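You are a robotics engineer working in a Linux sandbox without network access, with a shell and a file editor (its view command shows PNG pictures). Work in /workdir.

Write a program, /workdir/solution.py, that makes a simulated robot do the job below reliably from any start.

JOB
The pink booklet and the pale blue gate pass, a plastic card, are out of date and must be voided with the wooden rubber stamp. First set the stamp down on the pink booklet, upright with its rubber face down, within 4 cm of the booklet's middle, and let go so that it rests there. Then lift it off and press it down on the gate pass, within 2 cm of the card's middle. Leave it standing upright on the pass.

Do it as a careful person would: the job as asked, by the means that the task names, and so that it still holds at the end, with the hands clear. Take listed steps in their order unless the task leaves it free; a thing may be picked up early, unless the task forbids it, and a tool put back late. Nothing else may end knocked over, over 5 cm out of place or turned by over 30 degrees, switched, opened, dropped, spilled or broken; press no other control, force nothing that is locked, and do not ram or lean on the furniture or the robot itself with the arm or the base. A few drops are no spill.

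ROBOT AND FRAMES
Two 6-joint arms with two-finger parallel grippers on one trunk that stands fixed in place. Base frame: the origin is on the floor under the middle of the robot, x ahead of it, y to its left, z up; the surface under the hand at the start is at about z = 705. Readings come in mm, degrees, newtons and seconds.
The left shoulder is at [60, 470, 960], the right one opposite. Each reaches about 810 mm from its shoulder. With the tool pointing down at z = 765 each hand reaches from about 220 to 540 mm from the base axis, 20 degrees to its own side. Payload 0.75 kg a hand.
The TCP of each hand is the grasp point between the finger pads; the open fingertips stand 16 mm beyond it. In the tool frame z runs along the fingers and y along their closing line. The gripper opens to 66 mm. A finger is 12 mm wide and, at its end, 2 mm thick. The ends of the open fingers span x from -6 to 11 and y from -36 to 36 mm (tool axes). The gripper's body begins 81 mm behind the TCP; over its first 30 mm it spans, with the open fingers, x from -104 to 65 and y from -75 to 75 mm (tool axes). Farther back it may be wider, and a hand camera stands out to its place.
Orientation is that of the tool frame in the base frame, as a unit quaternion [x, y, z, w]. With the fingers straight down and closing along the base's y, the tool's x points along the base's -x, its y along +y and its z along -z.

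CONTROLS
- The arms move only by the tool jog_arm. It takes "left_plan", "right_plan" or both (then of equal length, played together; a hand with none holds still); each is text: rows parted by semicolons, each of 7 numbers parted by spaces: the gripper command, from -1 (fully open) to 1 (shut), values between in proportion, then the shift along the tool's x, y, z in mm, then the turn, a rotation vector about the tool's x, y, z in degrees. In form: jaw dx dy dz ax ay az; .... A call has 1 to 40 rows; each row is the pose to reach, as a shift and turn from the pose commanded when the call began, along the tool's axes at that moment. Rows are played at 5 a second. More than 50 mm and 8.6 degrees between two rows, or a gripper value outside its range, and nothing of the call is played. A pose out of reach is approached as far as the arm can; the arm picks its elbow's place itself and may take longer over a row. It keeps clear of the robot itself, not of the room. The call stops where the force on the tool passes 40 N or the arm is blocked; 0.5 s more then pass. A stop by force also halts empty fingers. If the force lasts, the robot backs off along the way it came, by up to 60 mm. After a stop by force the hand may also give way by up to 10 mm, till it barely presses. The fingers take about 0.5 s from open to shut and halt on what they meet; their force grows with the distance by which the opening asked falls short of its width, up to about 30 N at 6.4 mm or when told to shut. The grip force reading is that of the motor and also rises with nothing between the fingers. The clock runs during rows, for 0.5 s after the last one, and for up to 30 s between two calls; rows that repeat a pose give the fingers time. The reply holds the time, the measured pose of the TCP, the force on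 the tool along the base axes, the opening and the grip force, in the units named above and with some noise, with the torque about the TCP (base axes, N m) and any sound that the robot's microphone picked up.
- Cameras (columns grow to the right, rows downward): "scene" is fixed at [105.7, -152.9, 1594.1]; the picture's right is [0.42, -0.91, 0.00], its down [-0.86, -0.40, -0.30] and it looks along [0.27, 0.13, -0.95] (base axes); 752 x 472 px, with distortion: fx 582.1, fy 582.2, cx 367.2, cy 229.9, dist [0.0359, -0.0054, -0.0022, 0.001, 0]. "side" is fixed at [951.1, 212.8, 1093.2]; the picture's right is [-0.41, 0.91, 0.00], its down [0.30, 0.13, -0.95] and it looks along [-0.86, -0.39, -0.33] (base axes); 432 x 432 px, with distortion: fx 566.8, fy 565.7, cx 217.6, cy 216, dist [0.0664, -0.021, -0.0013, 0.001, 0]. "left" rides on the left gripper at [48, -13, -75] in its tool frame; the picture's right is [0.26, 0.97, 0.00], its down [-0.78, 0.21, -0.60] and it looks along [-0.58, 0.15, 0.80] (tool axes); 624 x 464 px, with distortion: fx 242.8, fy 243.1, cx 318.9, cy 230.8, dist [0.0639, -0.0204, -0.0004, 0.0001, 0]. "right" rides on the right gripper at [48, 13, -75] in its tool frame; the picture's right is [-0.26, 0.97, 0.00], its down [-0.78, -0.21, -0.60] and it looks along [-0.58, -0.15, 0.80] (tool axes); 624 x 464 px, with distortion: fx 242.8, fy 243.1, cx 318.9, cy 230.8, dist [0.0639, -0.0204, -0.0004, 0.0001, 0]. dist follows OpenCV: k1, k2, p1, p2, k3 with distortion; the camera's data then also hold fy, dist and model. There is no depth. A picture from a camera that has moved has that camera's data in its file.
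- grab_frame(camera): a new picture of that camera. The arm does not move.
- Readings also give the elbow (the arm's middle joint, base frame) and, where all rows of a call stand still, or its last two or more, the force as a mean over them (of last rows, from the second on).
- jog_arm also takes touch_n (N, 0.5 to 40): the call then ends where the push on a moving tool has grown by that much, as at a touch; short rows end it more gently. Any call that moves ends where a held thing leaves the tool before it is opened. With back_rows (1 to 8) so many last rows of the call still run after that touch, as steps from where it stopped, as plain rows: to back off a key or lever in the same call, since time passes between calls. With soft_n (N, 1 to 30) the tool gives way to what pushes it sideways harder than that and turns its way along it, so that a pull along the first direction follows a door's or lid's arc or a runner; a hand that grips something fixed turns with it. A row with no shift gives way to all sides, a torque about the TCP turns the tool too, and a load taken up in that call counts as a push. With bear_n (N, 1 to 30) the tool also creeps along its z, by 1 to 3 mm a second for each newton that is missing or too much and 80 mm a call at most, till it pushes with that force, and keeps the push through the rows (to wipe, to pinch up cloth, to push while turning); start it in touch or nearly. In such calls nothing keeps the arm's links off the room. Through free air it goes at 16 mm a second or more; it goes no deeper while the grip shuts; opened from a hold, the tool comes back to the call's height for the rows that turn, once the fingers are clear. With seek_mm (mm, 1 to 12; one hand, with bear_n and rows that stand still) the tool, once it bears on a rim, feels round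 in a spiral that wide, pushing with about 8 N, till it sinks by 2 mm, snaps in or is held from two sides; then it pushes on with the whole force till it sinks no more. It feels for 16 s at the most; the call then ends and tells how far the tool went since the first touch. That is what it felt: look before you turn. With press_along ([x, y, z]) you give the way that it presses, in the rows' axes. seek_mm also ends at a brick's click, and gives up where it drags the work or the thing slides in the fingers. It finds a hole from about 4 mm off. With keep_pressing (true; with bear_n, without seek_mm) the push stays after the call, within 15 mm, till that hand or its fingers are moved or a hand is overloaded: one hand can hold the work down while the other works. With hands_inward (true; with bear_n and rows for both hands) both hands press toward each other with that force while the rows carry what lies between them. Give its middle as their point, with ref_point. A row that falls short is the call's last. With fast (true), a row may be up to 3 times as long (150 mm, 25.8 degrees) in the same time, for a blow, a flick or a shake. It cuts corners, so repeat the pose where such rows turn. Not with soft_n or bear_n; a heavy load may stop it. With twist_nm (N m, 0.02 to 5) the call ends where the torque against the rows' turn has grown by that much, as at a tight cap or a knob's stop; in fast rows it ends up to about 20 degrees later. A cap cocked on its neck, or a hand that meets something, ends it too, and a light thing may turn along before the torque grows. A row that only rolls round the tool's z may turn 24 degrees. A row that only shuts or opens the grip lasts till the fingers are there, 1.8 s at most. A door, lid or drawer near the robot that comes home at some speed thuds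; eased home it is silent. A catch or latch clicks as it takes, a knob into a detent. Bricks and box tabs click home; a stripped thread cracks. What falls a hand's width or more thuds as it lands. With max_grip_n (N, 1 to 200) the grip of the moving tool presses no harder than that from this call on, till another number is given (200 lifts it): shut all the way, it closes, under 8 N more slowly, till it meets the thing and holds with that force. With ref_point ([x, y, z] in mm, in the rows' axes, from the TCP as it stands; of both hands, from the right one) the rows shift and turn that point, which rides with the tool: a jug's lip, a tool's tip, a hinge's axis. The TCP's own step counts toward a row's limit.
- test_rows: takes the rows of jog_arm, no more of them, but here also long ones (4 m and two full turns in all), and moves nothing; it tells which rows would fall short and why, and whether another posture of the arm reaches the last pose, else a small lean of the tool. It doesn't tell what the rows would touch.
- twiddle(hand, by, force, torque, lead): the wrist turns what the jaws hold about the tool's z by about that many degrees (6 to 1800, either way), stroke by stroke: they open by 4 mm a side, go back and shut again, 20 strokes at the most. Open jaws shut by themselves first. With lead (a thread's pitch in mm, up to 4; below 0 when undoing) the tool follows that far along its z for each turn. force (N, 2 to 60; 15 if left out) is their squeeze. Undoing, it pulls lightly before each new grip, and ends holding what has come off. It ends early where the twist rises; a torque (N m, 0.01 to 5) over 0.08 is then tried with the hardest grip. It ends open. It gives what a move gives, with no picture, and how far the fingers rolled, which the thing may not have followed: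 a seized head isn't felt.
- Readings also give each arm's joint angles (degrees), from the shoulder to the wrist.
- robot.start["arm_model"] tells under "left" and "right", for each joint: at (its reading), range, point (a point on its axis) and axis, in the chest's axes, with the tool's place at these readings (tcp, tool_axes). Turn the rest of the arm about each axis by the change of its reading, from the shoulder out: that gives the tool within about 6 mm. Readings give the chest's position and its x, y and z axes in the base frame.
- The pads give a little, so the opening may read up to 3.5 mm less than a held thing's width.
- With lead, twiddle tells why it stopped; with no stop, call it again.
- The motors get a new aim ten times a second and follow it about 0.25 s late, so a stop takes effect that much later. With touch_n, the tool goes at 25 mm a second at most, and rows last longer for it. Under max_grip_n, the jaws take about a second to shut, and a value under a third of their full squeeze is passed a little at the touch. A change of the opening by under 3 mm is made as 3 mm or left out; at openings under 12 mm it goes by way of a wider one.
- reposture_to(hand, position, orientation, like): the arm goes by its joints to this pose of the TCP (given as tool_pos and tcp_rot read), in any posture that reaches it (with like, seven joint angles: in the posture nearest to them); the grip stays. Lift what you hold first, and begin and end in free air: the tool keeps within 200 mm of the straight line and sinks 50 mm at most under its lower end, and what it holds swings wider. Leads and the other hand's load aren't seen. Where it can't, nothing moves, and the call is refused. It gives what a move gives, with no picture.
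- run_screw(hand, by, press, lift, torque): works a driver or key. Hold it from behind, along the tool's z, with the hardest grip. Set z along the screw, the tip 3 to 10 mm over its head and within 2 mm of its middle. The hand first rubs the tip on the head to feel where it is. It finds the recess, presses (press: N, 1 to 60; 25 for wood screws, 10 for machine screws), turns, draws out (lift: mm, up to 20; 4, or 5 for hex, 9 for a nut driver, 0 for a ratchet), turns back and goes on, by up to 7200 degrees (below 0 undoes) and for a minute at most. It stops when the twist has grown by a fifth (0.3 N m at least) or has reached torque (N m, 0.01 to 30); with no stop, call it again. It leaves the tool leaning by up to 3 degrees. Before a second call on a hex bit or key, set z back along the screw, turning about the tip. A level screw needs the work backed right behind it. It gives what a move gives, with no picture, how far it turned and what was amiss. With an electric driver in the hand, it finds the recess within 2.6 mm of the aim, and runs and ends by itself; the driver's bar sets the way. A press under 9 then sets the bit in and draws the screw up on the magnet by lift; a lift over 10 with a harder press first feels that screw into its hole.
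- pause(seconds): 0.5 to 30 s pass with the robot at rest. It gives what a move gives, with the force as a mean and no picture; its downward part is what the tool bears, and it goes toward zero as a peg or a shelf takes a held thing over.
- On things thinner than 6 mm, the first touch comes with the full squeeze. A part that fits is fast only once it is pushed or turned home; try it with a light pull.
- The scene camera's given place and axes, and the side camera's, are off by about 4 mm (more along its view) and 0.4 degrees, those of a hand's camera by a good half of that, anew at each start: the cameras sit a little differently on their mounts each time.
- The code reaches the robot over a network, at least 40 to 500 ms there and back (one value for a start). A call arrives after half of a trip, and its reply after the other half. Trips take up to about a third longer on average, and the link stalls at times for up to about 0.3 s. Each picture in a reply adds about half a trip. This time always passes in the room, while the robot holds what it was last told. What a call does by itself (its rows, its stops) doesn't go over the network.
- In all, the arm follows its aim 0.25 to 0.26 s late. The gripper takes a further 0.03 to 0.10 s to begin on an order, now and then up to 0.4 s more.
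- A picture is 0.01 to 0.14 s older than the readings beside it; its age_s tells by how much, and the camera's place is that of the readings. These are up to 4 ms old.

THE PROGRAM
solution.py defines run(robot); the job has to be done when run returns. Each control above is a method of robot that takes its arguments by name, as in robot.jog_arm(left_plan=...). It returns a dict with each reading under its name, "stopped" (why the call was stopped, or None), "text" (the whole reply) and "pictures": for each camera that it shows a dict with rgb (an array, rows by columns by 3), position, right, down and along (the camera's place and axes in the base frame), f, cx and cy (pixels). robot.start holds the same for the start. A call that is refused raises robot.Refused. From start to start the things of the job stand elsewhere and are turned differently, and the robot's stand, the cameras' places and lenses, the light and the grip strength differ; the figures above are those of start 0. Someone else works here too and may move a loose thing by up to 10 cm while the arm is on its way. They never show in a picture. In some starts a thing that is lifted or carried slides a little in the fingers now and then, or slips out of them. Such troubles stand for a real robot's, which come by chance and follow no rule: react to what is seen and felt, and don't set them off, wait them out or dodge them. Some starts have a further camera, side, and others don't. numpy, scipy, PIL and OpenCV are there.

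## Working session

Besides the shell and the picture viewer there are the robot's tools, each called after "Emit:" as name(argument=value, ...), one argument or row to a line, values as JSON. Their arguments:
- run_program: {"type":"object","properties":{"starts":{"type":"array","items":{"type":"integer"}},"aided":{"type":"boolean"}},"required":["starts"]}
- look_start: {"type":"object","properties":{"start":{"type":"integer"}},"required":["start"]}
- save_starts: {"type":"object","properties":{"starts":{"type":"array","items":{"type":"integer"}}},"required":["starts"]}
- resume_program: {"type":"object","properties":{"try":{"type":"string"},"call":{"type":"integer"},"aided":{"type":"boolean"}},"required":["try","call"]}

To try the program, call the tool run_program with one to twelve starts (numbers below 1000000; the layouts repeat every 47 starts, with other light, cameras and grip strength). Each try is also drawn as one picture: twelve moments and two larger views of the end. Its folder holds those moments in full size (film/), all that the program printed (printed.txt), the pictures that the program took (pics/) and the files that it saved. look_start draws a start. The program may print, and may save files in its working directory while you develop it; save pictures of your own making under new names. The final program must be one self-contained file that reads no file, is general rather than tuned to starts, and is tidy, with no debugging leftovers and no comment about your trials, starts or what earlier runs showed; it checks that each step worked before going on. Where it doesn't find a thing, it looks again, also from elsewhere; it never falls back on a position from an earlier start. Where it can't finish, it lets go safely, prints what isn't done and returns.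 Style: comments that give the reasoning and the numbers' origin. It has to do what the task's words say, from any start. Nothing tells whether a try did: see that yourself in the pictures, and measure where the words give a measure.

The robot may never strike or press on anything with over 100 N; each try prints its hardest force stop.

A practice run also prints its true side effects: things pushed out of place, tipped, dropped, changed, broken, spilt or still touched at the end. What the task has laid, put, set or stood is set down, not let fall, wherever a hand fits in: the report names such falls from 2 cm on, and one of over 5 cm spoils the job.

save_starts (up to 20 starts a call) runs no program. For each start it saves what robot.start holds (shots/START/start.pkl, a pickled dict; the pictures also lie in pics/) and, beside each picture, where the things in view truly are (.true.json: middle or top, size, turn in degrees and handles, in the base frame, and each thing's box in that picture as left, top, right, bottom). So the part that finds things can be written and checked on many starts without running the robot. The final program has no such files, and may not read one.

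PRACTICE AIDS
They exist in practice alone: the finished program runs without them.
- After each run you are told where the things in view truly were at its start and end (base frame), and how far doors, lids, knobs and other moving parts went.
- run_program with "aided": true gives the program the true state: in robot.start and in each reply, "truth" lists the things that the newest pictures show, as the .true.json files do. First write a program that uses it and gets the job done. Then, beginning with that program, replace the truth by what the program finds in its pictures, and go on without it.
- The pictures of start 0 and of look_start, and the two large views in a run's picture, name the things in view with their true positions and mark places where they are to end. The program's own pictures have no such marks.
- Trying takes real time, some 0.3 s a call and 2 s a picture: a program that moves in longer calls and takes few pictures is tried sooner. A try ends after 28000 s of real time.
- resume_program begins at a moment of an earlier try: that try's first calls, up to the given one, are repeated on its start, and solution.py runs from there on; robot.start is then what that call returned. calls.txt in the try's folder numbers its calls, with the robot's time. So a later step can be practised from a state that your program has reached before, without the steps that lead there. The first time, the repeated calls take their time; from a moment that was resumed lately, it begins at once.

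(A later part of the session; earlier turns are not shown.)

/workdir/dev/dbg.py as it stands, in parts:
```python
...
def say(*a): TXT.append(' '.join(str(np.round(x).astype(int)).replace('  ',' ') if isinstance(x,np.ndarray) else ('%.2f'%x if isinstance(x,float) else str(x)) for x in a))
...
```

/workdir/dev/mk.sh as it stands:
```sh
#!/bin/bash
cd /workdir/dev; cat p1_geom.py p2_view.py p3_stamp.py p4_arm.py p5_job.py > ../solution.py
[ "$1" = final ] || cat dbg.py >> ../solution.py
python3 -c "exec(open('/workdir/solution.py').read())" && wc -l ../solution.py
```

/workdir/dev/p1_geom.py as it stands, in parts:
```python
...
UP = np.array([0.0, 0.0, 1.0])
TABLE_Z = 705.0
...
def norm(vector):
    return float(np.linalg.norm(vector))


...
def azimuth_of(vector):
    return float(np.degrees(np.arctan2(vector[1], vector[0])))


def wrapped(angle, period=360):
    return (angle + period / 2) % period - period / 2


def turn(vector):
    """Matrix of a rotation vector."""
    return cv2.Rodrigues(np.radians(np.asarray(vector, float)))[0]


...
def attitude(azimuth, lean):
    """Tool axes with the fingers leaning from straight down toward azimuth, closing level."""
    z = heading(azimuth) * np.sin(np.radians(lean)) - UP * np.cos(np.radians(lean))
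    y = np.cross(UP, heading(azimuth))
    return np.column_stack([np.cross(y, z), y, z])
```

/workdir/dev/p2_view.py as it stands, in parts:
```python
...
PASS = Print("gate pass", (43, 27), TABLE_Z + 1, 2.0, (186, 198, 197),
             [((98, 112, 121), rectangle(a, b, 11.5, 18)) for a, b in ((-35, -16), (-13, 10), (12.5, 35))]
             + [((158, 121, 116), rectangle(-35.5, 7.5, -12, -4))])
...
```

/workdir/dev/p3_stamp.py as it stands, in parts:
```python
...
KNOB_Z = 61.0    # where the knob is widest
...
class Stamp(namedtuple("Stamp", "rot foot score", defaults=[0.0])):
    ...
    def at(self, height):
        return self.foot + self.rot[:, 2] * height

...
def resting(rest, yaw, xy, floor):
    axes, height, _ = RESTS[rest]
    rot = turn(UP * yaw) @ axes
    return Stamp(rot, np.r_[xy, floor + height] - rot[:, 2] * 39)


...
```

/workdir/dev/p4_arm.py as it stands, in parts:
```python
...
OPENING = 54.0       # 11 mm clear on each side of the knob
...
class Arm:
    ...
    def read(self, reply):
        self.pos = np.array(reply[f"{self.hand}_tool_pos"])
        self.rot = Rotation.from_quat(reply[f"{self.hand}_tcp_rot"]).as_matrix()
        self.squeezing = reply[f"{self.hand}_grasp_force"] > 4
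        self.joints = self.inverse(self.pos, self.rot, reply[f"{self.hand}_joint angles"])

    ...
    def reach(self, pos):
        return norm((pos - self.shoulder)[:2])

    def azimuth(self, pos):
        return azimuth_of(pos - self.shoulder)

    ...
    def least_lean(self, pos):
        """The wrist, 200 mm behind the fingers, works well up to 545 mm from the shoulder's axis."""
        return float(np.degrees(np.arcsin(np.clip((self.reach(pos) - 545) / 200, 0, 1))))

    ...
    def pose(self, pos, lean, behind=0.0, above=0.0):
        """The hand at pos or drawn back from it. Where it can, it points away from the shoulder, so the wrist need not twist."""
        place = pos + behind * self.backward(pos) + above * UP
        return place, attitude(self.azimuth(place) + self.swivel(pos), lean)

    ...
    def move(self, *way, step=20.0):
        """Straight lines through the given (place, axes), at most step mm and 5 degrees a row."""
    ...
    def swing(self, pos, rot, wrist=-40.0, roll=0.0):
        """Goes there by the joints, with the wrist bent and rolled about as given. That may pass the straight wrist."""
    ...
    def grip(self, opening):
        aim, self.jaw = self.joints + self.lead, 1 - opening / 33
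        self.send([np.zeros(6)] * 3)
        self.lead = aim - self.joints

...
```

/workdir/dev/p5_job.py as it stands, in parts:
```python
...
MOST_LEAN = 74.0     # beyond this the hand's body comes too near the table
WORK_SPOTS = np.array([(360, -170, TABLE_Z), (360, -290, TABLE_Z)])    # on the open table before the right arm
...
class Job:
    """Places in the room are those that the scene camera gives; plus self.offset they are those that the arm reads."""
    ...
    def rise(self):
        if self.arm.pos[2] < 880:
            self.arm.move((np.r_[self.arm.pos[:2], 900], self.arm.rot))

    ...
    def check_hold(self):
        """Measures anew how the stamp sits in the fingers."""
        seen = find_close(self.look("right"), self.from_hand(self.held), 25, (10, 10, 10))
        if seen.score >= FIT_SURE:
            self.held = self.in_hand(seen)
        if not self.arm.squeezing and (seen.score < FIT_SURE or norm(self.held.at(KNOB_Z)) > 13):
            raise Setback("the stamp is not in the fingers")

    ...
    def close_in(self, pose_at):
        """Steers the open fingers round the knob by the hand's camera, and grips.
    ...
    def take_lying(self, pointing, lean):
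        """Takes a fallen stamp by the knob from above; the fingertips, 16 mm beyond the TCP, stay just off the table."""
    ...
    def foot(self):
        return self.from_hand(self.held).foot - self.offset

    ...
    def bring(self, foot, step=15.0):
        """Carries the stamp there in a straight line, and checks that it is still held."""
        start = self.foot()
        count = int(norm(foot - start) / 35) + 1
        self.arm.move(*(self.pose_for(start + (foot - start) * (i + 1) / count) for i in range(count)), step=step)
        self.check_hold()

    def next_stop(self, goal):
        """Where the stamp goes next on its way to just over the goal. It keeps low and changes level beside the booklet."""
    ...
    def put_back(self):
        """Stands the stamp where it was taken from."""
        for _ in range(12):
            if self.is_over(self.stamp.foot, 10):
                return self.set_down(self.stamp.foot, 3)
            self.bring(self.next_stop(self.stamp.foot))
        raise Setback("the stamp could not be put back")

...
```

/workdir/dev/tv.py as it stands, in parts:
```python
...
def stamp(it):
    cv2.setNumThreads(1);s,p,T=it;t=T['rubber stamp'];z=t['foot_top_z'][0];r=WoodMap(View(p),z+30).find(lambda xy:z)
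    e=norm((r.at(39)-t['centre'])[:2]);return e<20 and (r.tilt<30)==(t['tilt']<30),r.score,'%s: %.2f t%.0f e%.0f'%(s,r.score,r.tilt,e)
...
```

```bash
cd /workdir; cat dev/p5_job.py; cat dev/dbg.py
```

```text
# ---------------------------------------------------------------- the job

CARRY = 22.0         # the rubber's height over what it passes: clear of it, yet no great fall
LOOK_DOWN = 50.0     # this far over the knob, no part of the hand can meet a standing stamp
LEEWAY = 55.0        # the stamp's block reaches 35 mm from its axis; the rest is for errors of place
MOST_LEAN = 74.0     # beyond this the hand's body comes too near the table
WORK_SPOTS = np.array([(360, -170, TABLE_Z), (360, -290, TABLE_Z)])    # on the open table before the right arm
PRINT_SURE, STAMP_SURE, FIT_SURE = 0.55, 0.68, 0.3    # matches with the wrong thing score less


class GiveUp(Exception):
    """The job cannot go on."""


class Job:
    """Places in the room are those that the scene camera gives; plus self.offset they are those that the arm reads."""

    def __init__(self, robot):
        self.robot, self.arm = robot, Arm(robot, "right")
        self.papers, self.beam_y = {}, None
        self.missing = set()     # papers that are gone from where they were last seen
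        self.stamp = None        # where it was last seen standing free, in the room
        self.held = None         # its pose in the tool's frame while it is held
        self.plumb = None        # its axis in the tool's frame when it stood there
        self.lean = 60.0
        self.offset = np.zeros(3)
        self.arm.jaw = 1 - OPENING / 33

    def look(self, camera):
        return View(self.robot.grab_frame(camera=camera)["pictures"][camera])

    # ---- the lie of the land

    def clearance(self, point):
        """Level distance to the booklet and the beam, which stand higher than a stamp's block."""
        return min(BOOKLET.distance(self.papers[BOOKLET], point), max(abs(point[1] - self.beam_y) - BEAM_HALF_WIDTH, 0))

    def floor_at(self, xy):
        return TABLE_Z if self.clearance(np.r_[xy, 0]) > 0 else BOOKLET.z

    def goal(self, paper):
        middle = self.papers[paper].pos
        if paper is BOOKLET:
            # It overhangs the beam and would tip under a load there: aim over the beam, a little toward the robot.
            return middle + (-12, np.clip(self.beam_y - middle[1], -17, 17), 0)
        # The pass may lie partly under the booklet, which the fingers would then push: keep a little away.
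        shift = np.clip(30 - self.clearance(middle), 0, 6)
        return max((middle + shift * heading(a) for a in range(0, 360, 30)), key=self.clearance)

    def gate(self, low):
        """The place on the way from a point of the table to the booklet where the stamp can rise or sink clear of that."""
        booklet, back = self.goal(BOOKLET), self.arm.backward(low + self.offset)
        start = next((p for p in np.linspace(low, low + 240 * back, 60) if self.clearance(p) >= LEEWAY), low)
        return next(p for p in np.linspace(start, booklet, 120) if self.clearance(p) < LEEWAY)

    # ---- looking

    def park_left(self):
        left = Arm(self.robot, "left")
        azimuth = left.azimuth(left.pos)
        # Up, in and then aside: the books in the magazine file stand up to z = 1060.
        left.move((left.polar(azimuth, left.reach(left.pos), 1140), attitude(azimuth, 30)),
                  (left.polar(azimuth, 380, 1150), attitude(azimuth, 20)),
                  (left.polar(-5, 300, 1150), attitude(-5, 10)), step=30)

    def rise(self):
        if self.arm.pos[2] < 880:
            self.arm.move((np.r_[self.arm.pos[:2], 900], self.arm.rot))

    def park(self):
        """Takes the hand out of the scene camera's way."""
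        self.rise()
        self.arm.swing(self.arm.polar(5, 380, 920), attitude(5, 55))

    def lookouts(self):
        """Views of the table by the hand's camera, from its left, middle and right."""
        for azimuth, reach in ((56, 460), (42, 380), (22, 340)):
            self.arm.swing(self.arm.polar(azimuth, reach, 930), attitude(azimuth, 15), wrist=40)
            yield self.look("right")

    def find_paper(self, paper, scene):
        sighting = paper.find(scene)
        if sighting.score >= PRINT_SURE:
            return sighting
        # Glare can wash the print out. The hand sees it from another angle but places it only roughly,
        # so that look tells where to match it in the scene's picture.
        for view in self.lookouts():
            rough = paper.find(view)
            if rough.score >= PRINT_SURE:
                sighting = paper.find_near(scene, rough, 45)
                return sighting if sighting.score > 0.25 else rough._replace(score=0.0)
        raise Setback(f"the {paper.name} is nowhere to be seen")

    def find_stamp(self, scene):
        for view in itertools.chain([scene], self.lookouts()):
            stamp = WoodMap(view, TABLE_Z + 30).find(self.floor_at, self.beam_y + 60)   # beyond lie brown bin bags
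            if stamp.score >= STAMP_SURE:
                return stamp
        raise Setback("the stamp is nowhere to be seen")

    def survey(self, wanted):
        """Looks the table over with the arm out of the way, for whatever's place is not known."""
        self.park()
        scene = self.look("scene")
        self.track(scene)
        for paper in BOOKLET, PASS:
            if paper not in self.papers or paper in self.missing & {wanted}:
                self.papers[paper] = self.find_paper(paper, scene)
                self.missing.discard(paper)
            if self.beam_y is None:
                self.beam_y = find_beam(scene, self.papers[BOOKLET])
        if self.held is None:
            self.stamp = self.find_stamp(scene)

    def track(self, scene):
        """Keeps up with the papers, as somebody may move them. The arm may hide part of them."""
        for paper, last in self.papers.items():
            there = best = paper.find_near(scene, last, 3)
            if there.score < 0.8 * last.score:
                best = paper.find(scene, (last.pos[:2] - 125, last.pos[:2] + 125))
            if best.score >= PRINT_SURE and best.in_sight > 0.4 and best.score > min(there.score + 0.1, last.score):
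                self.papers[paper] = best
                self.missing.discard(paper)
            elif there.in_sight > 0.5 and there.score < 0.4 * last.score:
                self.missing.add(paper)

    def see_stamp(self, scene, guess):
        """The stamp in the scene's picture, if it is near the guess and stands as guessed."""
        wood = WoodMap(scene, guess.at(30)[2])
        # From one look to the next the hand's error changes by 12 mm at most: a match farther off must be a good one.
        for span, least in (18, 0.6), (60, 0.76):
            stamp = max((wood.match(guess._replace(rot=turn(UP * yaw) @ guess.rot), span, 0.2) for yaw in range(-12, 13, 4)),
                        key=lambda s: s.score)
            if stamp.score >= least and norm(stamp.foot - guess.foot) < span:
                return stamp
        return None

    def in_hand(self, stamp):
        return Stamp(self.arm.rot.T @ stamp.rot, (stamp.foot - self.arm.pos) @ self.arm.rot)

    def from_hand(self, held):
        return Stamp(self.arm.rot @ held.rot, self.arm.rot @ held.foot + self.arm.pos)

    def check_hold(self):
        """Measures anew how the stamp sits in the fingers."""
        seen = find_close(self.look("right"), self.from_hand(self.held), 25, (10, 10, 10))
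        if seen.score >= FIT_SURE:
            self.held = self.in_hand(seen)
        if not self.arm.squeezing and (seen.score < FIT_SURE or norm(self.held.at(KNOB_Z)) > 13):
            raise Setback("the stamp is not in the fingers")

    def poorly_held(self):
        """Whether the grip has gone slack, or the knob has slid to the edge of the 12 mm pads."""
        return not self.arm.squeezing or norm(self.held.at(KNOB_Z)) > 9

    def sight_held(self):
        """Sees the held stamp and the papers in one picture."""
        scene, read = self.look("scene"), self.from_hand(self.held)
        seen = self.see_stamp(scene, read.shifted(-self.offset))
        if seen:    # the fingers hide part of it, so the last measure keeps some weight
            self.offset += 0.7 * (read.foot - seen.foot - self.offset)
        self.track(scene.hiding(read.shifted(-self.offset).parts()))

    # ---- handling

    def approach(self):
        """Brings the open hand to behind the stamp, and makes sure that nobody has moved that meanwhile."""
        arm, knob = self.arm, self.stamp.at(KNOB_Z) + self.offset
        if norm(arm.pos - arm.pose(knob, self.lean, STAND_OFF, LOOK_DOWN)[0]) < 40:
            return
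        self.rise()
        arm.swing(*arm.pose(knob, self.lean, STAND_OFF, LOOK_DOWN + 70))
        arm.move(arm.pose(knob, self.lean, STAND_OFF, LOOK_DOWN))
        scene = self.look("scene")
        seen = WoodMap(scene, self.stamp.at(30)[2]).find_at(knob[:2], 120, self.floor_at, ["upright"])
        if seen.score >= STAMP_SURE:
            if norm(seen.foot - self.stamp.foot) > 30:
                raise Setback("the stamp has been moved")
            self.stamp = seen

    def close_in(self, pose_at):
        """Steers the open fingers round the knob by the hand's camera, and grips.

        pose_at(knob, share) is the hand's pose with that share of its last stretch still to go.
        """
        arm, seen = self.arm, self.stamp.shifted(self.offset)
        for span, share in (50, 1), (15, 0), (10, 0):
            seen = find_close(self.look("right"), seen, span)
            if seen.score < FIT_SURE or abs(seen.tilt - self.stamp.tilt) > 20 or norm(seen.foot - self.stamp.foot) > 65:
                raise Setback("the stamp is not where it was seen")
            pos, rot = pose_at(seen.at(KNOB_Z), share)
            if norm(pos - arm.pos) > 4.5:
                arm.settle(pos, rot, within=4 + 3 * share)
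        self.offset = seen.foot - self.stamp.foot
        self.plumb = arm.rot.T @ seen.rot[:, 2]
        arm.grip(HOLD)
        self.held = self.in_hand(seen)
        self.check_hold()

    def pick_up(self):
        """Takes the standing stamp from behind, a little under the knob's middle so that it has some way to slide."""
        self.lean = float(np.clip(self.arm.least_lean(self.goal(BOOKLET)), 60, 66))
        # Closing fingers drag the stamp to their middle, and a booklet with it: let that be toward the beam.
        toward_beam = np.clip(self.beam_y - self.papers[BOOKLET].pos[1], -3, 3) * (self.stamp.foot[2] > BEAM_Z - 10)
        self.approach()
        self.close_in(lambda knob, share: self.arm.pose(knob + (0, toward_beam, -2), self.lean, 42 * share, 8 * share))

    def take_lying(self, pointing, lean):
        """Takes a fallen stamp by the knob from above; the fingertips, 16 mm beyond the TCP, stay just off the table."""
        arm, rot = self.arm, attitude(pointing, lean)
        knob = self.stamp.at(KNOB_Z) + self.offset
        self.rise()
        arm.swing(knob - 70 * rot[:, 2] + 70 * UP, rot, wrist=40 - lean, roll=wrapped(arm.azimuth(knob) - pointing))
        arm.move((knob - 70 * rot[:, 2] + 20 * UP, rot))
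        self.close_in(lambda knob, share: (knob + 7 * UP - 35 * share * rot[:, 2], rot))

    def stand_up(self):
        """Rights a fallen stamp. That takes a steep hand, with room round it and short reach, so it is first laid ready."""
        arm, knob, along = self.arm, self.stamp.at(KNOB_Z), azimuth_of(self.stamp.rot[:, 2])
        spot = max(WORK_SPOTS, key=lambda spot: norm(spot - self.papers[PASS].pos))
        if norm(knob - spot) > 60 or abs(wrapped(along - 90, 180)) > 30:
            # The fingers clear the neck while they point within 35 degrees of its line.
            skew = np.clip(wrapped(arm.azimuth(knob) - along, 180), -35, 35)
            self.take_lying(arm.azimuth(knob) - wrapped(arm.azimuth(knob) - along, 180) + skew, 40)
            height, laid = arm.pos[2], spot + self.offset + 24 * UP
            rot = attitude(90 + skew, 40)    # this lays it along y
            arm.move((arm.pos + 12 * UP, arm.rot), (np.r_[laid[:2], height + 12], rot), (laid, rot), step=12)
            arm.grip(OPENING)
            self.held = self.stamp = None
            return
        self.take_lying(along, MOST_LEAN - 90)
        self.rise()
        self.lean, self.plumb = MOST_LEAN, UP @ attitude(0, MOST_LEAN)
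        self.stamp = resting("upright", 0, spot[:2], TABLE_Z)
        arm.swing(*arm.pose(spot + self.offset + 170 * UP, MOST_LEAN))
        self.put_back()

    def foot(self):
        return self.from_hand(self.held).foot - self.offset

    def lean_for(self, foot):
        """The stamp can swing about the closing line: the lean that makes up for it there, and the tilt that is left."""
        pivot = tipping(self.held.rot[:, 2], self.plumb)[1]
        wanted = self.lean - pivot * (abs(pivot) > 4)    # less is within the error of the measure
        lean = np.clip(wanted, np.clip(self.arm.least_lean(foot), 35, self.lean), MOST_LEAN)
        return lean, abs(wanted - lean)

    def pose_for(self, foot):
        """The pose of the tool that has the rubber's middle at this place in the room, and the stamp upright."""
        lean, _ = self.lean_for(foot)
        _, rot = self.arm.pose(foot + self.offset, lean)
        return self.arm.pose(foot + self.offset - rot @ self.held.foot, lean)

    def bring(self, foot, step=15.0):
        """Carries the stamp there in a straight line, and checks that it is still held."""
        start = self.foot()
        count = int(norm(foot - start) / 35) + 1
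        self.arm.move(*(self.pose_for(start + (foot - start) * (i + 1) / count) for i in range(count)), step=step)
        self.check_hold()

    def next_stop(self, goal):
        """Where the stamp goes next on its way to just over the goal. It keeps low and changes level beside the booklet."""
        here = self.foot()
        level = BOOKLET.z if here[2] > BOOKLET.z - 10 else TABLE_Z
        if here[2] < level + CARRY / 2:
            return np.r_[here[:2], level + CARRY]
        if abs(goal[2] - level) > 20:
            gate = self.gate(here if level < goal[2] else goal)
            is_clear = norm((gate - here)[:2]) < 12 or (goal[2] < level and self.clearance(here) > LEEWAY)
            goal = np.r_[here[:2], goal[2]] if is_clear else np.r_[gate[:2], level]
        way = goal + CARRY * UP - here
        return here + way / np.ceil(norm(way) / 130 + 1e-6)    # in stages, with a look after each

    def is_over(self, goal, within):
        way = goal + CARRY * UP - self.foot()
        return norm(way[:2]) < within and abs(way[2]) < 15

    def carry(self, paper):
        """Takes the stamp to just over the paper, stopping short of it first, where the hand does not hide it."""
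        goal = self.goal(paper)
        short = np.clip(self.arm.reach(goal) - 260, 40, 90) if norm(self.foot() - goal) > 40 else 0
        for _ in range(20):
            self.bring(self.next_stop(goal + short * self.arm.backward(goal + self.offset)))
            # A sliding stamp is taken anew while its old place is near, or if it cannot be stood on the booklet as it is.
            if (self.poorly_held() and norm(self.foot() - self.stamp.foot) < 60
                    or paper is BOOKLET and self.lean_for(goal)[1] > 10):
                self.put_back()
                raise Setback("the stamp slid in the fingers")
            self.sight_held()
            if paper in self.missing:
                raise Setback(f"the {paper.name} is no longer where it was")
            goal = self.goal(paper)
            if self.is_over(goal, 10):
                return
            if self.is_over(goal + short * self.arm.backward(goal + self.offset), 30):
                short = 0
        raise Setback(f"the stamp could not be brought over the {paper.name}")

    def set_down(self, place, force):
        """Presses the stamp onto the place below it, lets go, draws back and sees that it stands."""
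        arm = self.arm
        # The wrist bends under the push, which slides the stamp outward.
        aim = place + 0.3 * force * arm.backward(place + self.offset)
        self.bring(aim + 10 * UP, 6)
        arm.move(self.pose_for(aim), step=3)
        if arm.squeezing and arm.bear_down(force, 3) > 30:    # slack fingers would only run down the handle
            raise Setback("the stamp met nothing")
        self.check_hold()
        pressed = arm.squeezing
        seen, lean = self.from_hand(self.held), angle_between(arm.rot[:, 2], -UP)
        arm.grip(OPENING)
        self.held = None
        arm.move(arm.pose(arm.pos, lean, 35, 8), arm.pose(arm.pos, lean, STAND_OFF, LOOK_DOWN), step=10)
        self.robot.pause(seconds=2)
        upright = resting("upright", azimuth_of(seen.rot[:, 0]), seen.foot[:2], place[2] + self.offset[2])
        seen = find_close(self.look("right"), upright, 25)
        if seen.score < FIT_SURE or seen.tilt > 15:
            raise Setback("the stamp does not stand where it was set")
        self.offset[2] = seen.foot[2] - place[2]
        self.stamp = seen.shifted(-self.offset)
        if not pressed:
            raise Setback("the stamp slid in the fingers")

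    def put_back(self):
        """Stands the stamp where it was taken from."""
        for _ in range(12):
            if self.is_over(self.stamp.foot, 10):
                return self.set_down(self.stamp.foot, 3)
            self.bring(self.next_stop(self.stamp.foot))
        raise Setback("the stamp could not be put back")

    def miss(self, paper):
        """How far from the paper's middle the stamp stands."""
        scene = self.look("scene")
        upright = resting("upright", azimuth_of(self.stamp.rot[:, 0]), self.stamp.foot[:2], paper.z)
        self.stamp = self.see_stamp(scene, upright) or upright
        self.track(scene.hiding(self.stamp.parts()))
        if paper in self.missing:
            raise Setback(f"the {paper.name} is no longer where it was")
        return norm(self.stamp.foot - self.papers[paper].pos)

    def stamp_on(self, paper, force, within):
        for _ in range(10):
            try:
                if self.stamp is None or paper in self.missing:
                    self.survey(paper)
                if self.held is None and self.stamp.tilt > 20:
                    self.stand_up()
                    continue
                if self.held is None:
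                    self.pick_up()
                self.carry(paper)
                self.set_down(self.goal(paper), force)
                miss = self.miss(paper)
                print(f"The stamp stands {miss:.0f} mm from the middle of the {paper.name}.")
                if miss <= within:
                    return
            except Setback as setback:
                print(f"Trying again: {setback}.")
                if not self.arm.squeezing:
                    self.held = self.stamp = None
                    self.arm.grip(OPENING)
        raise GiveUp(f"the stamp could not be set on the {paper.name}")

    def let_go(self):
        """Stands a stamp that is still held where it was taken from, or else on what lies below, and clears the hand."""
        try:
            if self.held is not None:
                self.put_back()
        except Setback:
            if self.arm.squeezing:
                self.arm.bear_down(3, 8)
            self.arm.grip(OPENING)
        self.rise()


def run(robot):
    job = Job(robot)
    # The task allows 40 and 20 mm; the rest is for the error of the measure.
    steps = [(BOOKLET, 3, 33), (PASS, 12, 14)]
    try:
        job.park_left()
        while steps:
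            job.stamp_on(*steps[0])
            del steps[0]
    except (GiveUp, Setback) as why:
        print(f"Not stamped: the {' and the '.join(paper.name for paper, _, _ in steps)}, as {why}.")
    try:
        job.let_go()
    except Setback as why:
        print(f"The hand could not be drawn clear: {why}.")


# ======== debug wrapper (development only)
import pickle,traceback
_run=run;LOG=[];TXT=[];T={};ST={'t':0}
def say(*a): TXT.append(' '.join(str(np.round(x).astype(int)).replace('  ',' ') if isinstance(x,np.ndarray) else ('%.2f'%x if isinstance(x,float) else str(x)) for x in a))
NAMES={'rubber stamp':'S','pink booklet':'B','expired gate pass':'C'}
class Spy:
    def __init__(s,r): s.r=r;s.start=r.start;s.Refused=r.Refused;s.last=r.start;s.upd(r.start)
    def upd(s,o):
        for t in o.get('truth',[]):
            n=NAMES.get(t['name'])
            if n:
                if n in T and n!='S' and norm(np.subtract(T[n]['centre'],t['centre']))>6: say('  !!MOVED',n,T[n]['centre'],t['centre'],T[n]['yaw'],t['yaw'],t['tilt'])
                T[n]=t
    def __getattr__(s,n):
        def f(**k):
            o=getattr(s.r,n)(**k);s.upd(o)
            if n=='grab_frame':
                c=k['camera'];p=dict(o['pictures'][c]);p['rgb']=cv2.imencode('.png',p['rgb'])[1]
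                LOG.append((f"{len(LOG)}",c,{'pictures':{c:p},'T':dict(T),'reading':{a:b for a,b in s.last.items() if a not in('truth','pictures')}}))
            elif n!='test_rows':
                s.last=o;h='left' if 'left_plan' in k else 'right'
                extra=[l for l in o['text'].split('\n') if not l.startswith(('left_','right_','chest','clock','stopped','truth')) and 'joints allow' not in l and l.strip()]
                say(' ',n[:3]+('B' if 'bear_n' in k else ''),'t%.0f'%o['clock'],np.array(o[h+'_tool_pos']),'F',np.array(o[h+'_ft_force']),'g',o[h+'_finger_gap'],'%.0f'%o[h+'_grasp_force'],'j',np.array(o[h+'_joint angles'][4:]),o['stopped'] or '',*(['!!']+extra if extra or o['stopped'] else []))
            return o
        return f
def tfoot():
    if 'S' not in T: return np.zeros(3)
    t=T['S'];return np.array(t['centre'])+(np.array(t['centre'])-t['handles'][0])*39/22
def tknob(): return np.array(T['S']['handles'][0]) if 'S' in T else np.zeros(3)
def wrap(obj,name,post,pre=None):
    f=getattr(obj,name) if obj else globals()[name]
    def g(*a,**k):
        if pre: pre(*a,**k)
        r=f(*a,**k)
        if post: post(r,*a,**k)
        return r
    setattr(obj,name,g) if obj else globals().__setitem__(name,g)
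def terr(p,n): return p-T[n]['centre'] if n in T else ''
wrap(None,'find_close',lambda r,v,g,*a:say('   close#%d'%(len(LOG)-1),r.score,'tilt %.0f'%r.tilt,'d',r.at(61)-g.at(61),'err',r.at(61)-tknob(),'inhand',(r.at(61)-JOB.arm.pos)@JOB.arm.rot,'T',T.get('S',{}).get('centre'),T.get('S',{}).get('tilt')))
wrap(Job,'see_stamp',lambda r,s,v,g:say('   see#%d'%(len(LOG)-1),*((r.score,'d',r.foot-g.foot,'err',terr(r.at(39),'S')) if r else ('NONE',))))
wrap(Print,'find',lambda r,s,v,*a:say('   find#%d'%(len(LOG)-1),s.name[0],r.score,'v%.1f'%r.in_sight,'err',terr(r.pos,'B' if s is BOOKLET else 'C')))
wrap(WoodMap,'find',lambda r,*a:say('   findS#%d'%(len(LOG)-1),r.score,'tilt %.0f'%r.tilt,r.at(39),'err',terr(r.at(39),'S')))
def _pre(s,v): ST['p']=dict(s.papers)
def _post(r,s,v):
    for p in s.papers:
        if norm(s.papers[p].pos-ST['p'][p].pos)>6: say('   !!TRACKED',p.name,s.papers[p].pos-ST['p'][p].pos)
    if s.missing: say('   !!MISSING',[p.name for p in s.missing])
wrap(Job,'track',_post,_pre)
wrap(Job,'miss',lambda r,s,p:say('MISS',p.name,r,'true',terr(tfoot(),'B' if p is BOOKLET else 'C'),'tilt',T.get('S',{}).get('tilt')))
for _n in('survey','pick_up','carry','set_down','stand_up'):
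    if hasattr(Job,_n): wrap(Job,_n,None,lambda s,*a,_n=_n:say(_n.upper(),'offset',s.offset))
def _hold(s):
    now=np.r_[s.held.at(61),tipping(s.held.rot[:,2],s.plumb)]
    if (angle_between(s.held.rot[:,2],s.plumb)>6 or s.poorly_held()) and norm(now-ST.get('h',0))>4: ST['h']=now;say('   !!HOLD',now,s.arm.squeezing)
wrap(Job,'check_hold',lambda r,s:_hold(s))
wrap(Job,'__init__',lambda r,s,*a:globals().__setitem__('JOB',s))
_print=print
def print(*a): say('PRINT' if 'stands' in a[0] and 'mm' in a[0] else '!!PRINT',*a);_print(*a)
def run(robot):
    try: _run(Spy(robot))
    except Exception: say(traceback.format_exc());raise
    finally:
        pickle.dump(LOG,open('log.pkl','wb'));open('trace.txt','w').write('\n'.join(TXT)+'\n')
```

```bash
cd /workdir/dev; python3 - <<'E'
s=open('p5_job.py').read()
old=s[s.index("    def take_lying"):s.index("    def foot(self)")]
new='''    def take_lying(self, pointing, lean):
        """Takes a fallen stamp by the knob from above; the fingertips, 16 mm beyond the TCP, stay just off the table."""
        arm, rot = self.arm, attitude(pointing, lean)
        knob = self.stamp.at(KNOB_Z) + self.offset
        self.rise()
        arm.swing(knob - 70 * rot[:, 2] + 70 * UP, rot, wrist=45, roll=wrapped(arm.azimuth(knob) - pointing))
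        arm.move((knob - 70 * rot[:, 2] + 20 * UP, rot))
        self.close_in(lambda knob, share: (knob + 7 * UP - 35 * share * rot[:, 2], rot))

    def lay_ready(self, spot):
        """Lays a fallen stamp along y on the spot."""
        arm, knob = self.arm, self.stamp.at(KNOB_Z)
        # The fingers clear the neck while they point within 35 degrees of its line.
        off_line = wrapped(arm.azimuth(knob) - azimuth_of(self.stamp.rot[:, 2]), 180)
        skew, lean = np.clip(off_line, -35, 35), max(arm.least_lean(knob), 10)
        self.take_lying(arm.azimuth(knob) - off_line + skew, lean)
        height, laid, rot = arm.pos[2] + 15, spot + self.offset + 24 * UP, attitude(90 + skew, lean)
        arm.move((np.r_[arm.pos[:2], height], arm.rot), (np.r_[laid[:2], height], rot), (laid, rot), step=12)
        arm.grip(OPENING)
        self.held = self.stamp = None

    def stand_up(self):
        """Rights a fallen stamp. That takes a hand leaning backward, with room round it and at short reach."""
        arm, along = self.arm, azimuth_of(self.stamp.rot[:, 2])
        spot = max(WORK_SPOTS, key=lambda spot: norm(spot - self.papers[PASS].pos))
        if norm(self.stamp.at(KNOB_Z) - spot) > 60 or abs(wrapped(along - 90, 180)) > 30:
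            return self.lay_ready(spot)
        self.take_lying(along, MOST_LEAN - 90)
        self.rise()
        self.lean, self.plumb = MOST_LEAN, UP @ attitude(0, MOST_LEAN)
        self.stamp = resting("upright", 0, spot[:2], TABLE_Z)
        arm.swing(*arm.pose(spot + self.offset + 170 * UP, MOST_LEAN))
        self.put_back()

'''
s=s.replace(old,new)
open('p5_job.py','w').write(s)
d=open('dbg.py').read()
d=d.replace("for _n in('survey','pick_up','carry','set_down','stand_up'):","for _n in('survey','pick_up','carry','set_down','stand_up','lay_ready'):")
open('dbg.py','w').write(d)
E
cat > fake_topple.py <<'E'

_carry=Job.carry
def _fake_carry(s,paper):
    if not ST.get('faked'):
        ST['faked']=1
        rs=np.random.RandomState(int(abs(s.stamp.foot[0])*7)%1000)
        goal=s.goal(paper)
        s.bring(s.next_stop(goal))
        if rs.rand()<0.6: s.bring(s.next_stop(goal)); 
        a=s.arm
        ax=a.rot[:,2]*rs.choice([-1,1])*rs.uniform(0,40)+a.rot[:,1]*rs.choice([-1,1])*0
        r=turn(ax)@attitude(azimuth_of(a.rot[:,2]),20)
        a.swing(a.pos+60*UP,r,wrist=20)
        a.move((a.pos-65*UP,r))
        a.grip(OPENING); a.move((a.pos+60*UP,a.rot))
        say('!!FAKE dropped')
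        s.check_hold()
    return _carry(s,paper)
Job.carry=_fake_carry
E
./mk.sh; cat sm.sh tr.sh
```

```text
1037 ../solution.py
#!/bin/bash
for d in /workdir/runs/$1*; do echo "== $(basename $d) $(grep -c . $d/trace.txt)"; grep -E '!!|MISS |Error' $d/trace.txt | grep -v 'PRINT Done' | sed "s/\.0\b//g; s/  */ /g; s/\[ /[/g; s/, /,/g; s/!!//" | cut -c1-150 | head -${2:-14} | tr '\n' ';'; echo; done
#!/bin/bash
sed "s/\.0\b//g; s/  */ /g; s/\[ /[/g; s/, /,/g" /workdir/runs/$1/trace.txt | grep -v "find#.*booklet.*zzz" | cut -c1-${2:-170}
```

Emit:
run_program(
  starts=[116,117,118,119],
  aided=true,
)

```text
start 116: the program ran to its end; ended at 107 s after 81 calls; force stops 0; side effects: none; picture: runs/018_start116/film.png
truly, at the start (base frame, mm): rubber stamp middle [325.0, -63.0, 744.0], turned -90.0 degrees; pink booklet middle [438.0, 84.0, 756.0], turned -138.0 degrees; expired gate pass middle [407.0, -218.0, 706.0], turned -98.0 degrees; sketch book middle [468.0, 262.0, 883.0], turned -91.0 degrees; garden catalogue middle [475.0, 276.0, 868.0], turned -91.0 degrees; bin bag roll middle [332.0, 198.0, 738.0], turned -93.0 degrees; rural architecture book middle [474.0, 290.0, 860.0], turned -91.0 degrees; stove catalogue middle [478.0, 303.0, 858.0], turned -91.0 degrees; ironwork catalogue middle [481.0, 314.0, 855.0], turned -91.0 degrees; magazine file middle [468.0, 303.0, 862.0], turned -91.0 degrees; roof light catalogue middle [483.0, 326.0, 853.0], turned -91.0 degrees; stair catalogue middle [476.0, 338.0, 860.0], turned -91.0 degrees; filled bin bag middle [665.0, -165.0, 781.0]; bin bag roll tail middle [295.0, 302.0, 710.0], its own corners [[256.0, 367.0, 705.0], [249.0, 247.0, 710.0], [334.0, 242.0, 708.0],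 [340.0, 362.0, 705.0]], 96% lying open; drafting machine beam middle [638.0, 108.0, 740.0], slid to 0.0 (shut -420.0, open 20.0); drafting tape middle [580.0, -415.0, 714.0], turned -90.0 degrees
truly, at the end (base frame, mm): rubber stamp middle [406.0, -220.0, 745.0], turned -121.0 degrees; pink booklet middle [440.0, 85.0, 756.0], turned -138.0 degrees; expired gate pass middle [407.0, -218.0, 706.0], turned -98.0 degrees; stair catalogue middle [476.0, 338.0, 860.0], turned -91.0 degrees; drafting tape middle [580.0, -415.0, 714.0], turned -90.0 degrees; sketch book middle [468.0, 262.0, 883.0], turned -91.0 degrees; roof light catalogue middle [483.0, 326.0, 853.0], turned -91.0 degrees; ironwork catalogue middle [481.0, 314.0, 855.0], turned -91.0 degrees; stove catalogue middle [478.0, 303.0, 858.0], turned -91.0 degrees; rural architecture book middle [474.0, 290.0, 860.0], turned -91.0 degrees; garden catalogue middle [475.0, 276.0, 868.0], turned -91.0 degrees; filled bin bag middle [665.0, -165.0, 781.0]; eraser middle [560.0, -485.0, 711.0], turned -20.0 degrees; magazine file middle [468.0, 303.0, 862.0], turned -91.0 degrees; clutch pencil middle [590.0, -570.0, 710.0], turned 2.0 degrees
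truly, parts that move: drafting machine beam slides from -420 (shut) to 20 (open) mm: 0 at the start, -0.1 to 0 on the way, -0 at the end; calculator one key slides from 0 (shut) to 3 (open) mm: -0 at the start, -0 to -0 on the way, -0 at the end; calculator equals key slides from 0 (shut) to 3 (open) mm: -0 at the start, -0 to -0 on the way, -0 at the end; drawing lamp upper arm turns from -5 (shut) to 35 (open) degrees: -0 at the start, -0 to -0 on the way, -0 at the end
The stamp stands 22 mm from the middle of the booklet.
The stamp stands 2 mm from the middle of the gate pass.

start 117: the program ran to its end; ended at 127 s after 85 calls; force stops 0; side effects: none; picture: runs/018_start117/film.png
truly, at the start (base frame, mm): rubber stamp middle [311.0, -217.0, 744.0], turned -90.0 degrees; pink booklet middle [438.0, 84.0, 756.0], turned -138.0 degrees; expired gate pass middle [387.0, -183.0, 706.0], turned 61.0 degrees; sketch book middle [468.0, 263.0, 883.0], turned -91.0 degrees; rural architecture book middle [474.0, 290.0, 860.0], turned -91.0 degrees; bin bag roll middle [332.0, 198.0, 738.0], turned -93.0 degrees; ironwork catalogue middle [481.0, 314.0, 855.0], turned -91.0 degrees; roof light catalogue middle [483.0, 326.0, 853.0], turned -91.0 degrees; magazine file middle [468.0, 303.0, 862.0], turned -91.0 degrees; stair catalogue middle [476.0, 338.0, 860.0], turned -91.0 degrees; drafting tape middle [580.0, -415.0, 714.0], turned -90.0 degrees; eraser middle [560.0, -485.0, 711.0], turned -20.0 degrees; bin bag roll tail middle [295.0, 302.0, 710.0], its own corners [[255.0, 367.0, 705.0], [249.0, 247.0, 710.0], [334.0, 242.0, 708.0], [340.0, 362.0, 705.0]], 96% lying open; drafting machine beam middle [638.0, 109.0, 740.0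], slid to 0.0 (shut -420.0, open 20.0); filled bin bag middle [665.0, -165.0, 781.0]; clutch pencil middle [590.0, -570.0, 710.0], turned 2.0 degrees
truly, at the end (base frame, mm): rubber stamp middle [386.0, -185.0, 745.0], turned -116.0 degrees; pink booklet middle [438.0, 85.0, 756.0], turned -138.0 degrees; expired gate pass middle [387.0, -183.0, 706.0], turned 61.0 degrees; stair catalogue middle [476.0, 338.0, 860.0], turned -91.0 degrees; sketch book middle [468.0, 263.0, 883.0], turned -91.0 degrees; roof light catalogue middle [483.0, 326.0, 853.0], turned -91.0 degrees; ironwork catalogue middle [481.0, 314.0, 855.0], turned -91.0 degrees; rural architecture book middle [474.0, 290.0, 860.0], turned -91.0 degrees; drafting tape middle [580.0, -415.0, 714.0], turned -90.0 degrees; filled bin bag middle [665.0, -165.0, 781.0]; magazine file middle [468.0, 303.0, 862.0], turned -91.0 degrees; eraser middle [560.0, -485.0, 711.0], turned -20.0 degrees; folded drafting arm protractor head middle [482.0, 615.0, 766.0], turned to -0.0 degrees (shut -45.0, open 45.0)
truly, parts that move: drafting machine beam slides from -420 (shut) to 20 (open) mm: 0 at the start, -0.1 to 0 on the way, -0.1 at the end; folded drafting arm protractor head turns from -45 (shut) to 45 (open) degrees: -0 at the start, -0 to -0 on the way, -0 at the end; calculator four key slides from 0 (shut) to 3 (open) mm: -0 at the start, -0 to -0 on the way, -0 at the end; calculator five key slides from 0 (shut) to 3 (open) mm: -0 at the start, -0 to -0 on the way, -0 at the end; calculator eight key slides from 0 (shut) to 3 (open) mm: -0 at the start, -0 to -0 on the way, -0 at the end; calculator seven key slides from 0 (shut) to 3 (open) mm: -0 at the start, -0 to -0 on the way, -0 at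 the end; calculator clear key slides from 0 (shut) to 3 (open) mm: -0 at the start, -0 to -0 on the way, -0 at the end; drawing lamp upper arm turns from -5 (shut) to 35 (open) degrees: -0 at the start, -0 to -0 on the way, -0 at the end
The stamp stands 22 mm from the middle of the booklet.
The stamp stands 2 mm from the middle of the gate pass.

start 118: the program ran to its end; ended at 132 s after 82 calls; force stops 0; side effects: none; picture: runs/018_start118/film.png
truly, at the start (base frame, mm): rubber stamp middle [357.0, -36.0, 744.0], turned -90.0 degrees; pink booklet middle [488.0, 84.0, 756.0], turned -138.0 degrees; expired gate pass middle [439.0, -214.0, 706.0], turned 153.0 degrees; sketch book middle [518.0, 262.0, 883.0], turned -91.0 degrees; bin bag roll middle [382.0, 198.0, 738.0], turned -93.0 degrees; rural architecture book middle [524.0, 290.0, 860.0], turned -91.0 degrees; stove catalogue middle [528.0, 303.0, 858.0], turned -91.0 degrees; ironwork catalogue middle [531.0, 314.0, 855.0], turned -91.0 degrees; roof light catalogue middle [533.0, 326.0, 853.0], turned -91.0 degrees; stair catalogue middle [526.0, 338.0, 860.0], turned -91.0 degrees; magazine file middle [518.0, 303.0, 862.0], turned -91.0 degrees; casement catalogue middle [531.0, 346.0, 858.0], turned -91.0 degrees; bin bag roll tail middle [345.0, 302.0, 710.0], its own corners [[306.0, 367.0, 705.0], [299.0, 247.0, 710.0], [384.0, 242.0, 708.0], [390.0, 362.0, 705.0]], 96% lying open; filled bin bag middle [715.0, -165.0, 781.0]; drafting tape middle [630.0, -415.0, 714.0], turned -90.0 degrees; drafting machine beam middle [688.0, 108.0, 740.0], slid to 0.0 (shut -420.0, open 20.0)
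truly, at the end (base frame, mm): rubber stamp middle [438.0, -211.0, 745.0], turned -113.0 degrees; pink booklet middle [488.0, 86.0, 756.0], turned -138.0 degrees; expired gate pass middle [439.0, -214.0, 706.0], turned 153.0 degrees; stair catalogue middle [526.0, 338.0, 860.0], turned -91.0 degrees; casement catalogue middle [531.0, 346.0, 858.0], turned -91.0 degrees; drafting tape middle [630.0, -415.0, 714.0], turned -90.0 degrees; sketch book middle [518.0, 262.0, 883.0], turned -91.0 degrees; roof light catalogue middle [533.0, 326.0, 853.0], turned -91.0 degrees; ironwork catalogue middle [531.0, 314.0, 855.0], turned -91.0 degrees; stove catalogue middle [528.0, 303.0, 858.0], turned -91.0 degrees; rural architecture book middle [524.0, 290.0, 860.0], turned -91.0 degrees; filled bin bag middle [715.0, -165.0, 781.0]; eraser middle [610.0, -485.0, 711.0], turned -20.0 degrees; magazine file middle [518.0, 303.0, 862.0], turned -91.0 degrees
truly, parts that move: drafting machine beam slides from -420 (shut) to 20 (open) mm: 0 at the start, -0.1 to 0 on the way, -0.1 at the end; calculator one key slides from 0 (shut) to 3 (open) mm: -0 at the start, -0 to -0 on the way, -0 at the end; calculator four key slides from 0 (shut) to 3 (open) mm: -0 at the start, -0 to -0 on the way, -0 at the end
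The stamp stands 27 mm from the middle of the booklet.
The stamp stands 3 mm from the middle of the gate pass.

start 119: the program ran to its end; ended at 94 s after 83 calls; force stops 0; side effects: none; picture: runs/018_start119/film.png
truly, at the start (base frame, mm): rubber stamp middle [438.0, -71.0, 744.0], turned -90.0 degrees; pink booklet middle [388.0, 134.0, 756.0], turned -138.0 degrees; expired gate pass middle [355.0, -8.0, 706.0], turned 94.0 degrees; sketch book middle [418.0, 312.0, 883.0], turned -91.0 degrees; rural architecture book middle [424.0, 340.0, 860.0], turned -91.0 degrees; stove catalogue middle [428.0, 353.0, 858.0], turned -91.0 degrees; ironwork catalogue middle [431.0, 364.0, 855.0], turned -91.0 degrees; roof light catalogue middle [433.0, 376.0, 853.0], turned -91.0 degrees; stair catalogue middle [426.0, 388.0, 860.0], turned -91.0 degrees; magazine file middle [418.0, 353.0, 862.0], turned -91.0 degrees; bin bag roll middle [282.0, 248.0, 738.0], turned -93.0 degrees; bin bag roll tail middle [245.0, 352.0, 710.0], its own corners [[206.0, 417.0, 705.0], [199.0, 297.0, 710.0], [284.0, 292.0, 708.0], [290.0, 412.0, 705.0]], 96% lying open; drafting machine beam middle [588.0, 158.0, 740.0], slid to 0.0 (shut -420.0, open 20.0); filled bin bag middle [615.0, -115.0, 781.0]; drawing lamp upper arm middle [733.0, 41.0, 1080.0], turned to -0.0 degrees (shut -5.0, open 35.0)
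truly, at the end (base frame, mm): rubber stamp middle [356.0, -6.0, 745.0], turned -79.0 degrees; pink booklet middle [386.0, 138.0, 756.0], turned -137.0 degrees; expired gate pass middle [355.0, -8.0, 706.0], turned 94.0 degrees; stair catalogue middle [426.0, 388.0, 860.0], turned -91.0 degrees; sketch book middle [418.0, 312.0, 883.0], turned -91.0 degrees; casement catalogue middle [431.0, 396.0, 858.0], turned -91.0 degrees; stove catalogue middle [428.0, 353.0, 858.0], turned -91.0 degrees; ironwork catalogue middle [431.0, 364.0, 855.0], turned -91.0 degrees; roof light catalogue middle [433.0, 376.0, 853.0], turned -91.0 degrees; rural architecture book middle [424.0, 340.0, 860.0], turned -91.0 degrees; filled bin bag middle [615.0, -115.0, 781.0]; magazine file middle [418.0, 353.0, 862.0], turned -91.0 degrees; bin bag roll middle [282.0, 248.0, 738.0], turned -93.0 degrees; drafting machine beam middle [588.0, 158.0, 740.0], slid to -0.0 (shut -420.0, open 20.0); drafting tape middle [530.0, -365.0, 714.0], turned -90.0 degrees
truly, parts that move: drafting machine beam slides from -420 (shut) to 20 (open) mm: 0 at the start, -0.1 to 0 on the way, -0 at the end; drawing lamp upper arm turns from -5 (shut) to 35 (open) degrees: -0 at the start, -0 to -0 on the way, -0 at the end; calculator clear key slides from 0 (shut) to 3 (open) mm: -0 at the start, -0 to -0 on the way, -0 at the end; calculator one key slides from 0 (shut) to 3 (open) mm: -0 at the start, -0 to -0 on the way, -0 at the end; calculator zero key slides from 0 (shut) to 3 (open) mm: -0 at the start, -0 to -0 on the way, -0 at the end; calculator two key slides from 0 (shut) to 3 (open) mm: -0 at the start, -0 to -0 on the way, -0 at the end; calculator equals key slides from 0 (shut) to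 3 (open) mm: -0 at the start, -0 to -0 on the way, -0 at the end
The stamp stands 22 mm from the middle of the booklet.
The stamp stands 4 mm from the middle of the gate pass.
```

```bash
cd /workdir; dev/sm.sh 018; cat dev/fake_topple.py >> solution.py; cp solution.py /tmp/s.py; python3 -c "exec(open('/workdir/solution.py').read())"
```

```text
== 018_start116 104
MISS booklet 21.64 true [-12 20 1] tilt 0;MISS gate pass 2.16 true [-1 -2 0] tilt 0;
== 018_start117 112
MISS booklet 22.42 true [-9 19 1] tilt 0;MISS gate pass 1.76 true [-1 -2 0] tilt 0;
== 018_start118 98
MISS booklet 26.60 true [-11 21 1] tilt 0;MISS gate pass 3.23 true [-1 3 0] tilt 0;
== 018_start119 109
MISS booklet 21.69 true [-9 17 1] tilt 0;MISS gate pass 4.08 true [1 2 0] tilt 0;
```

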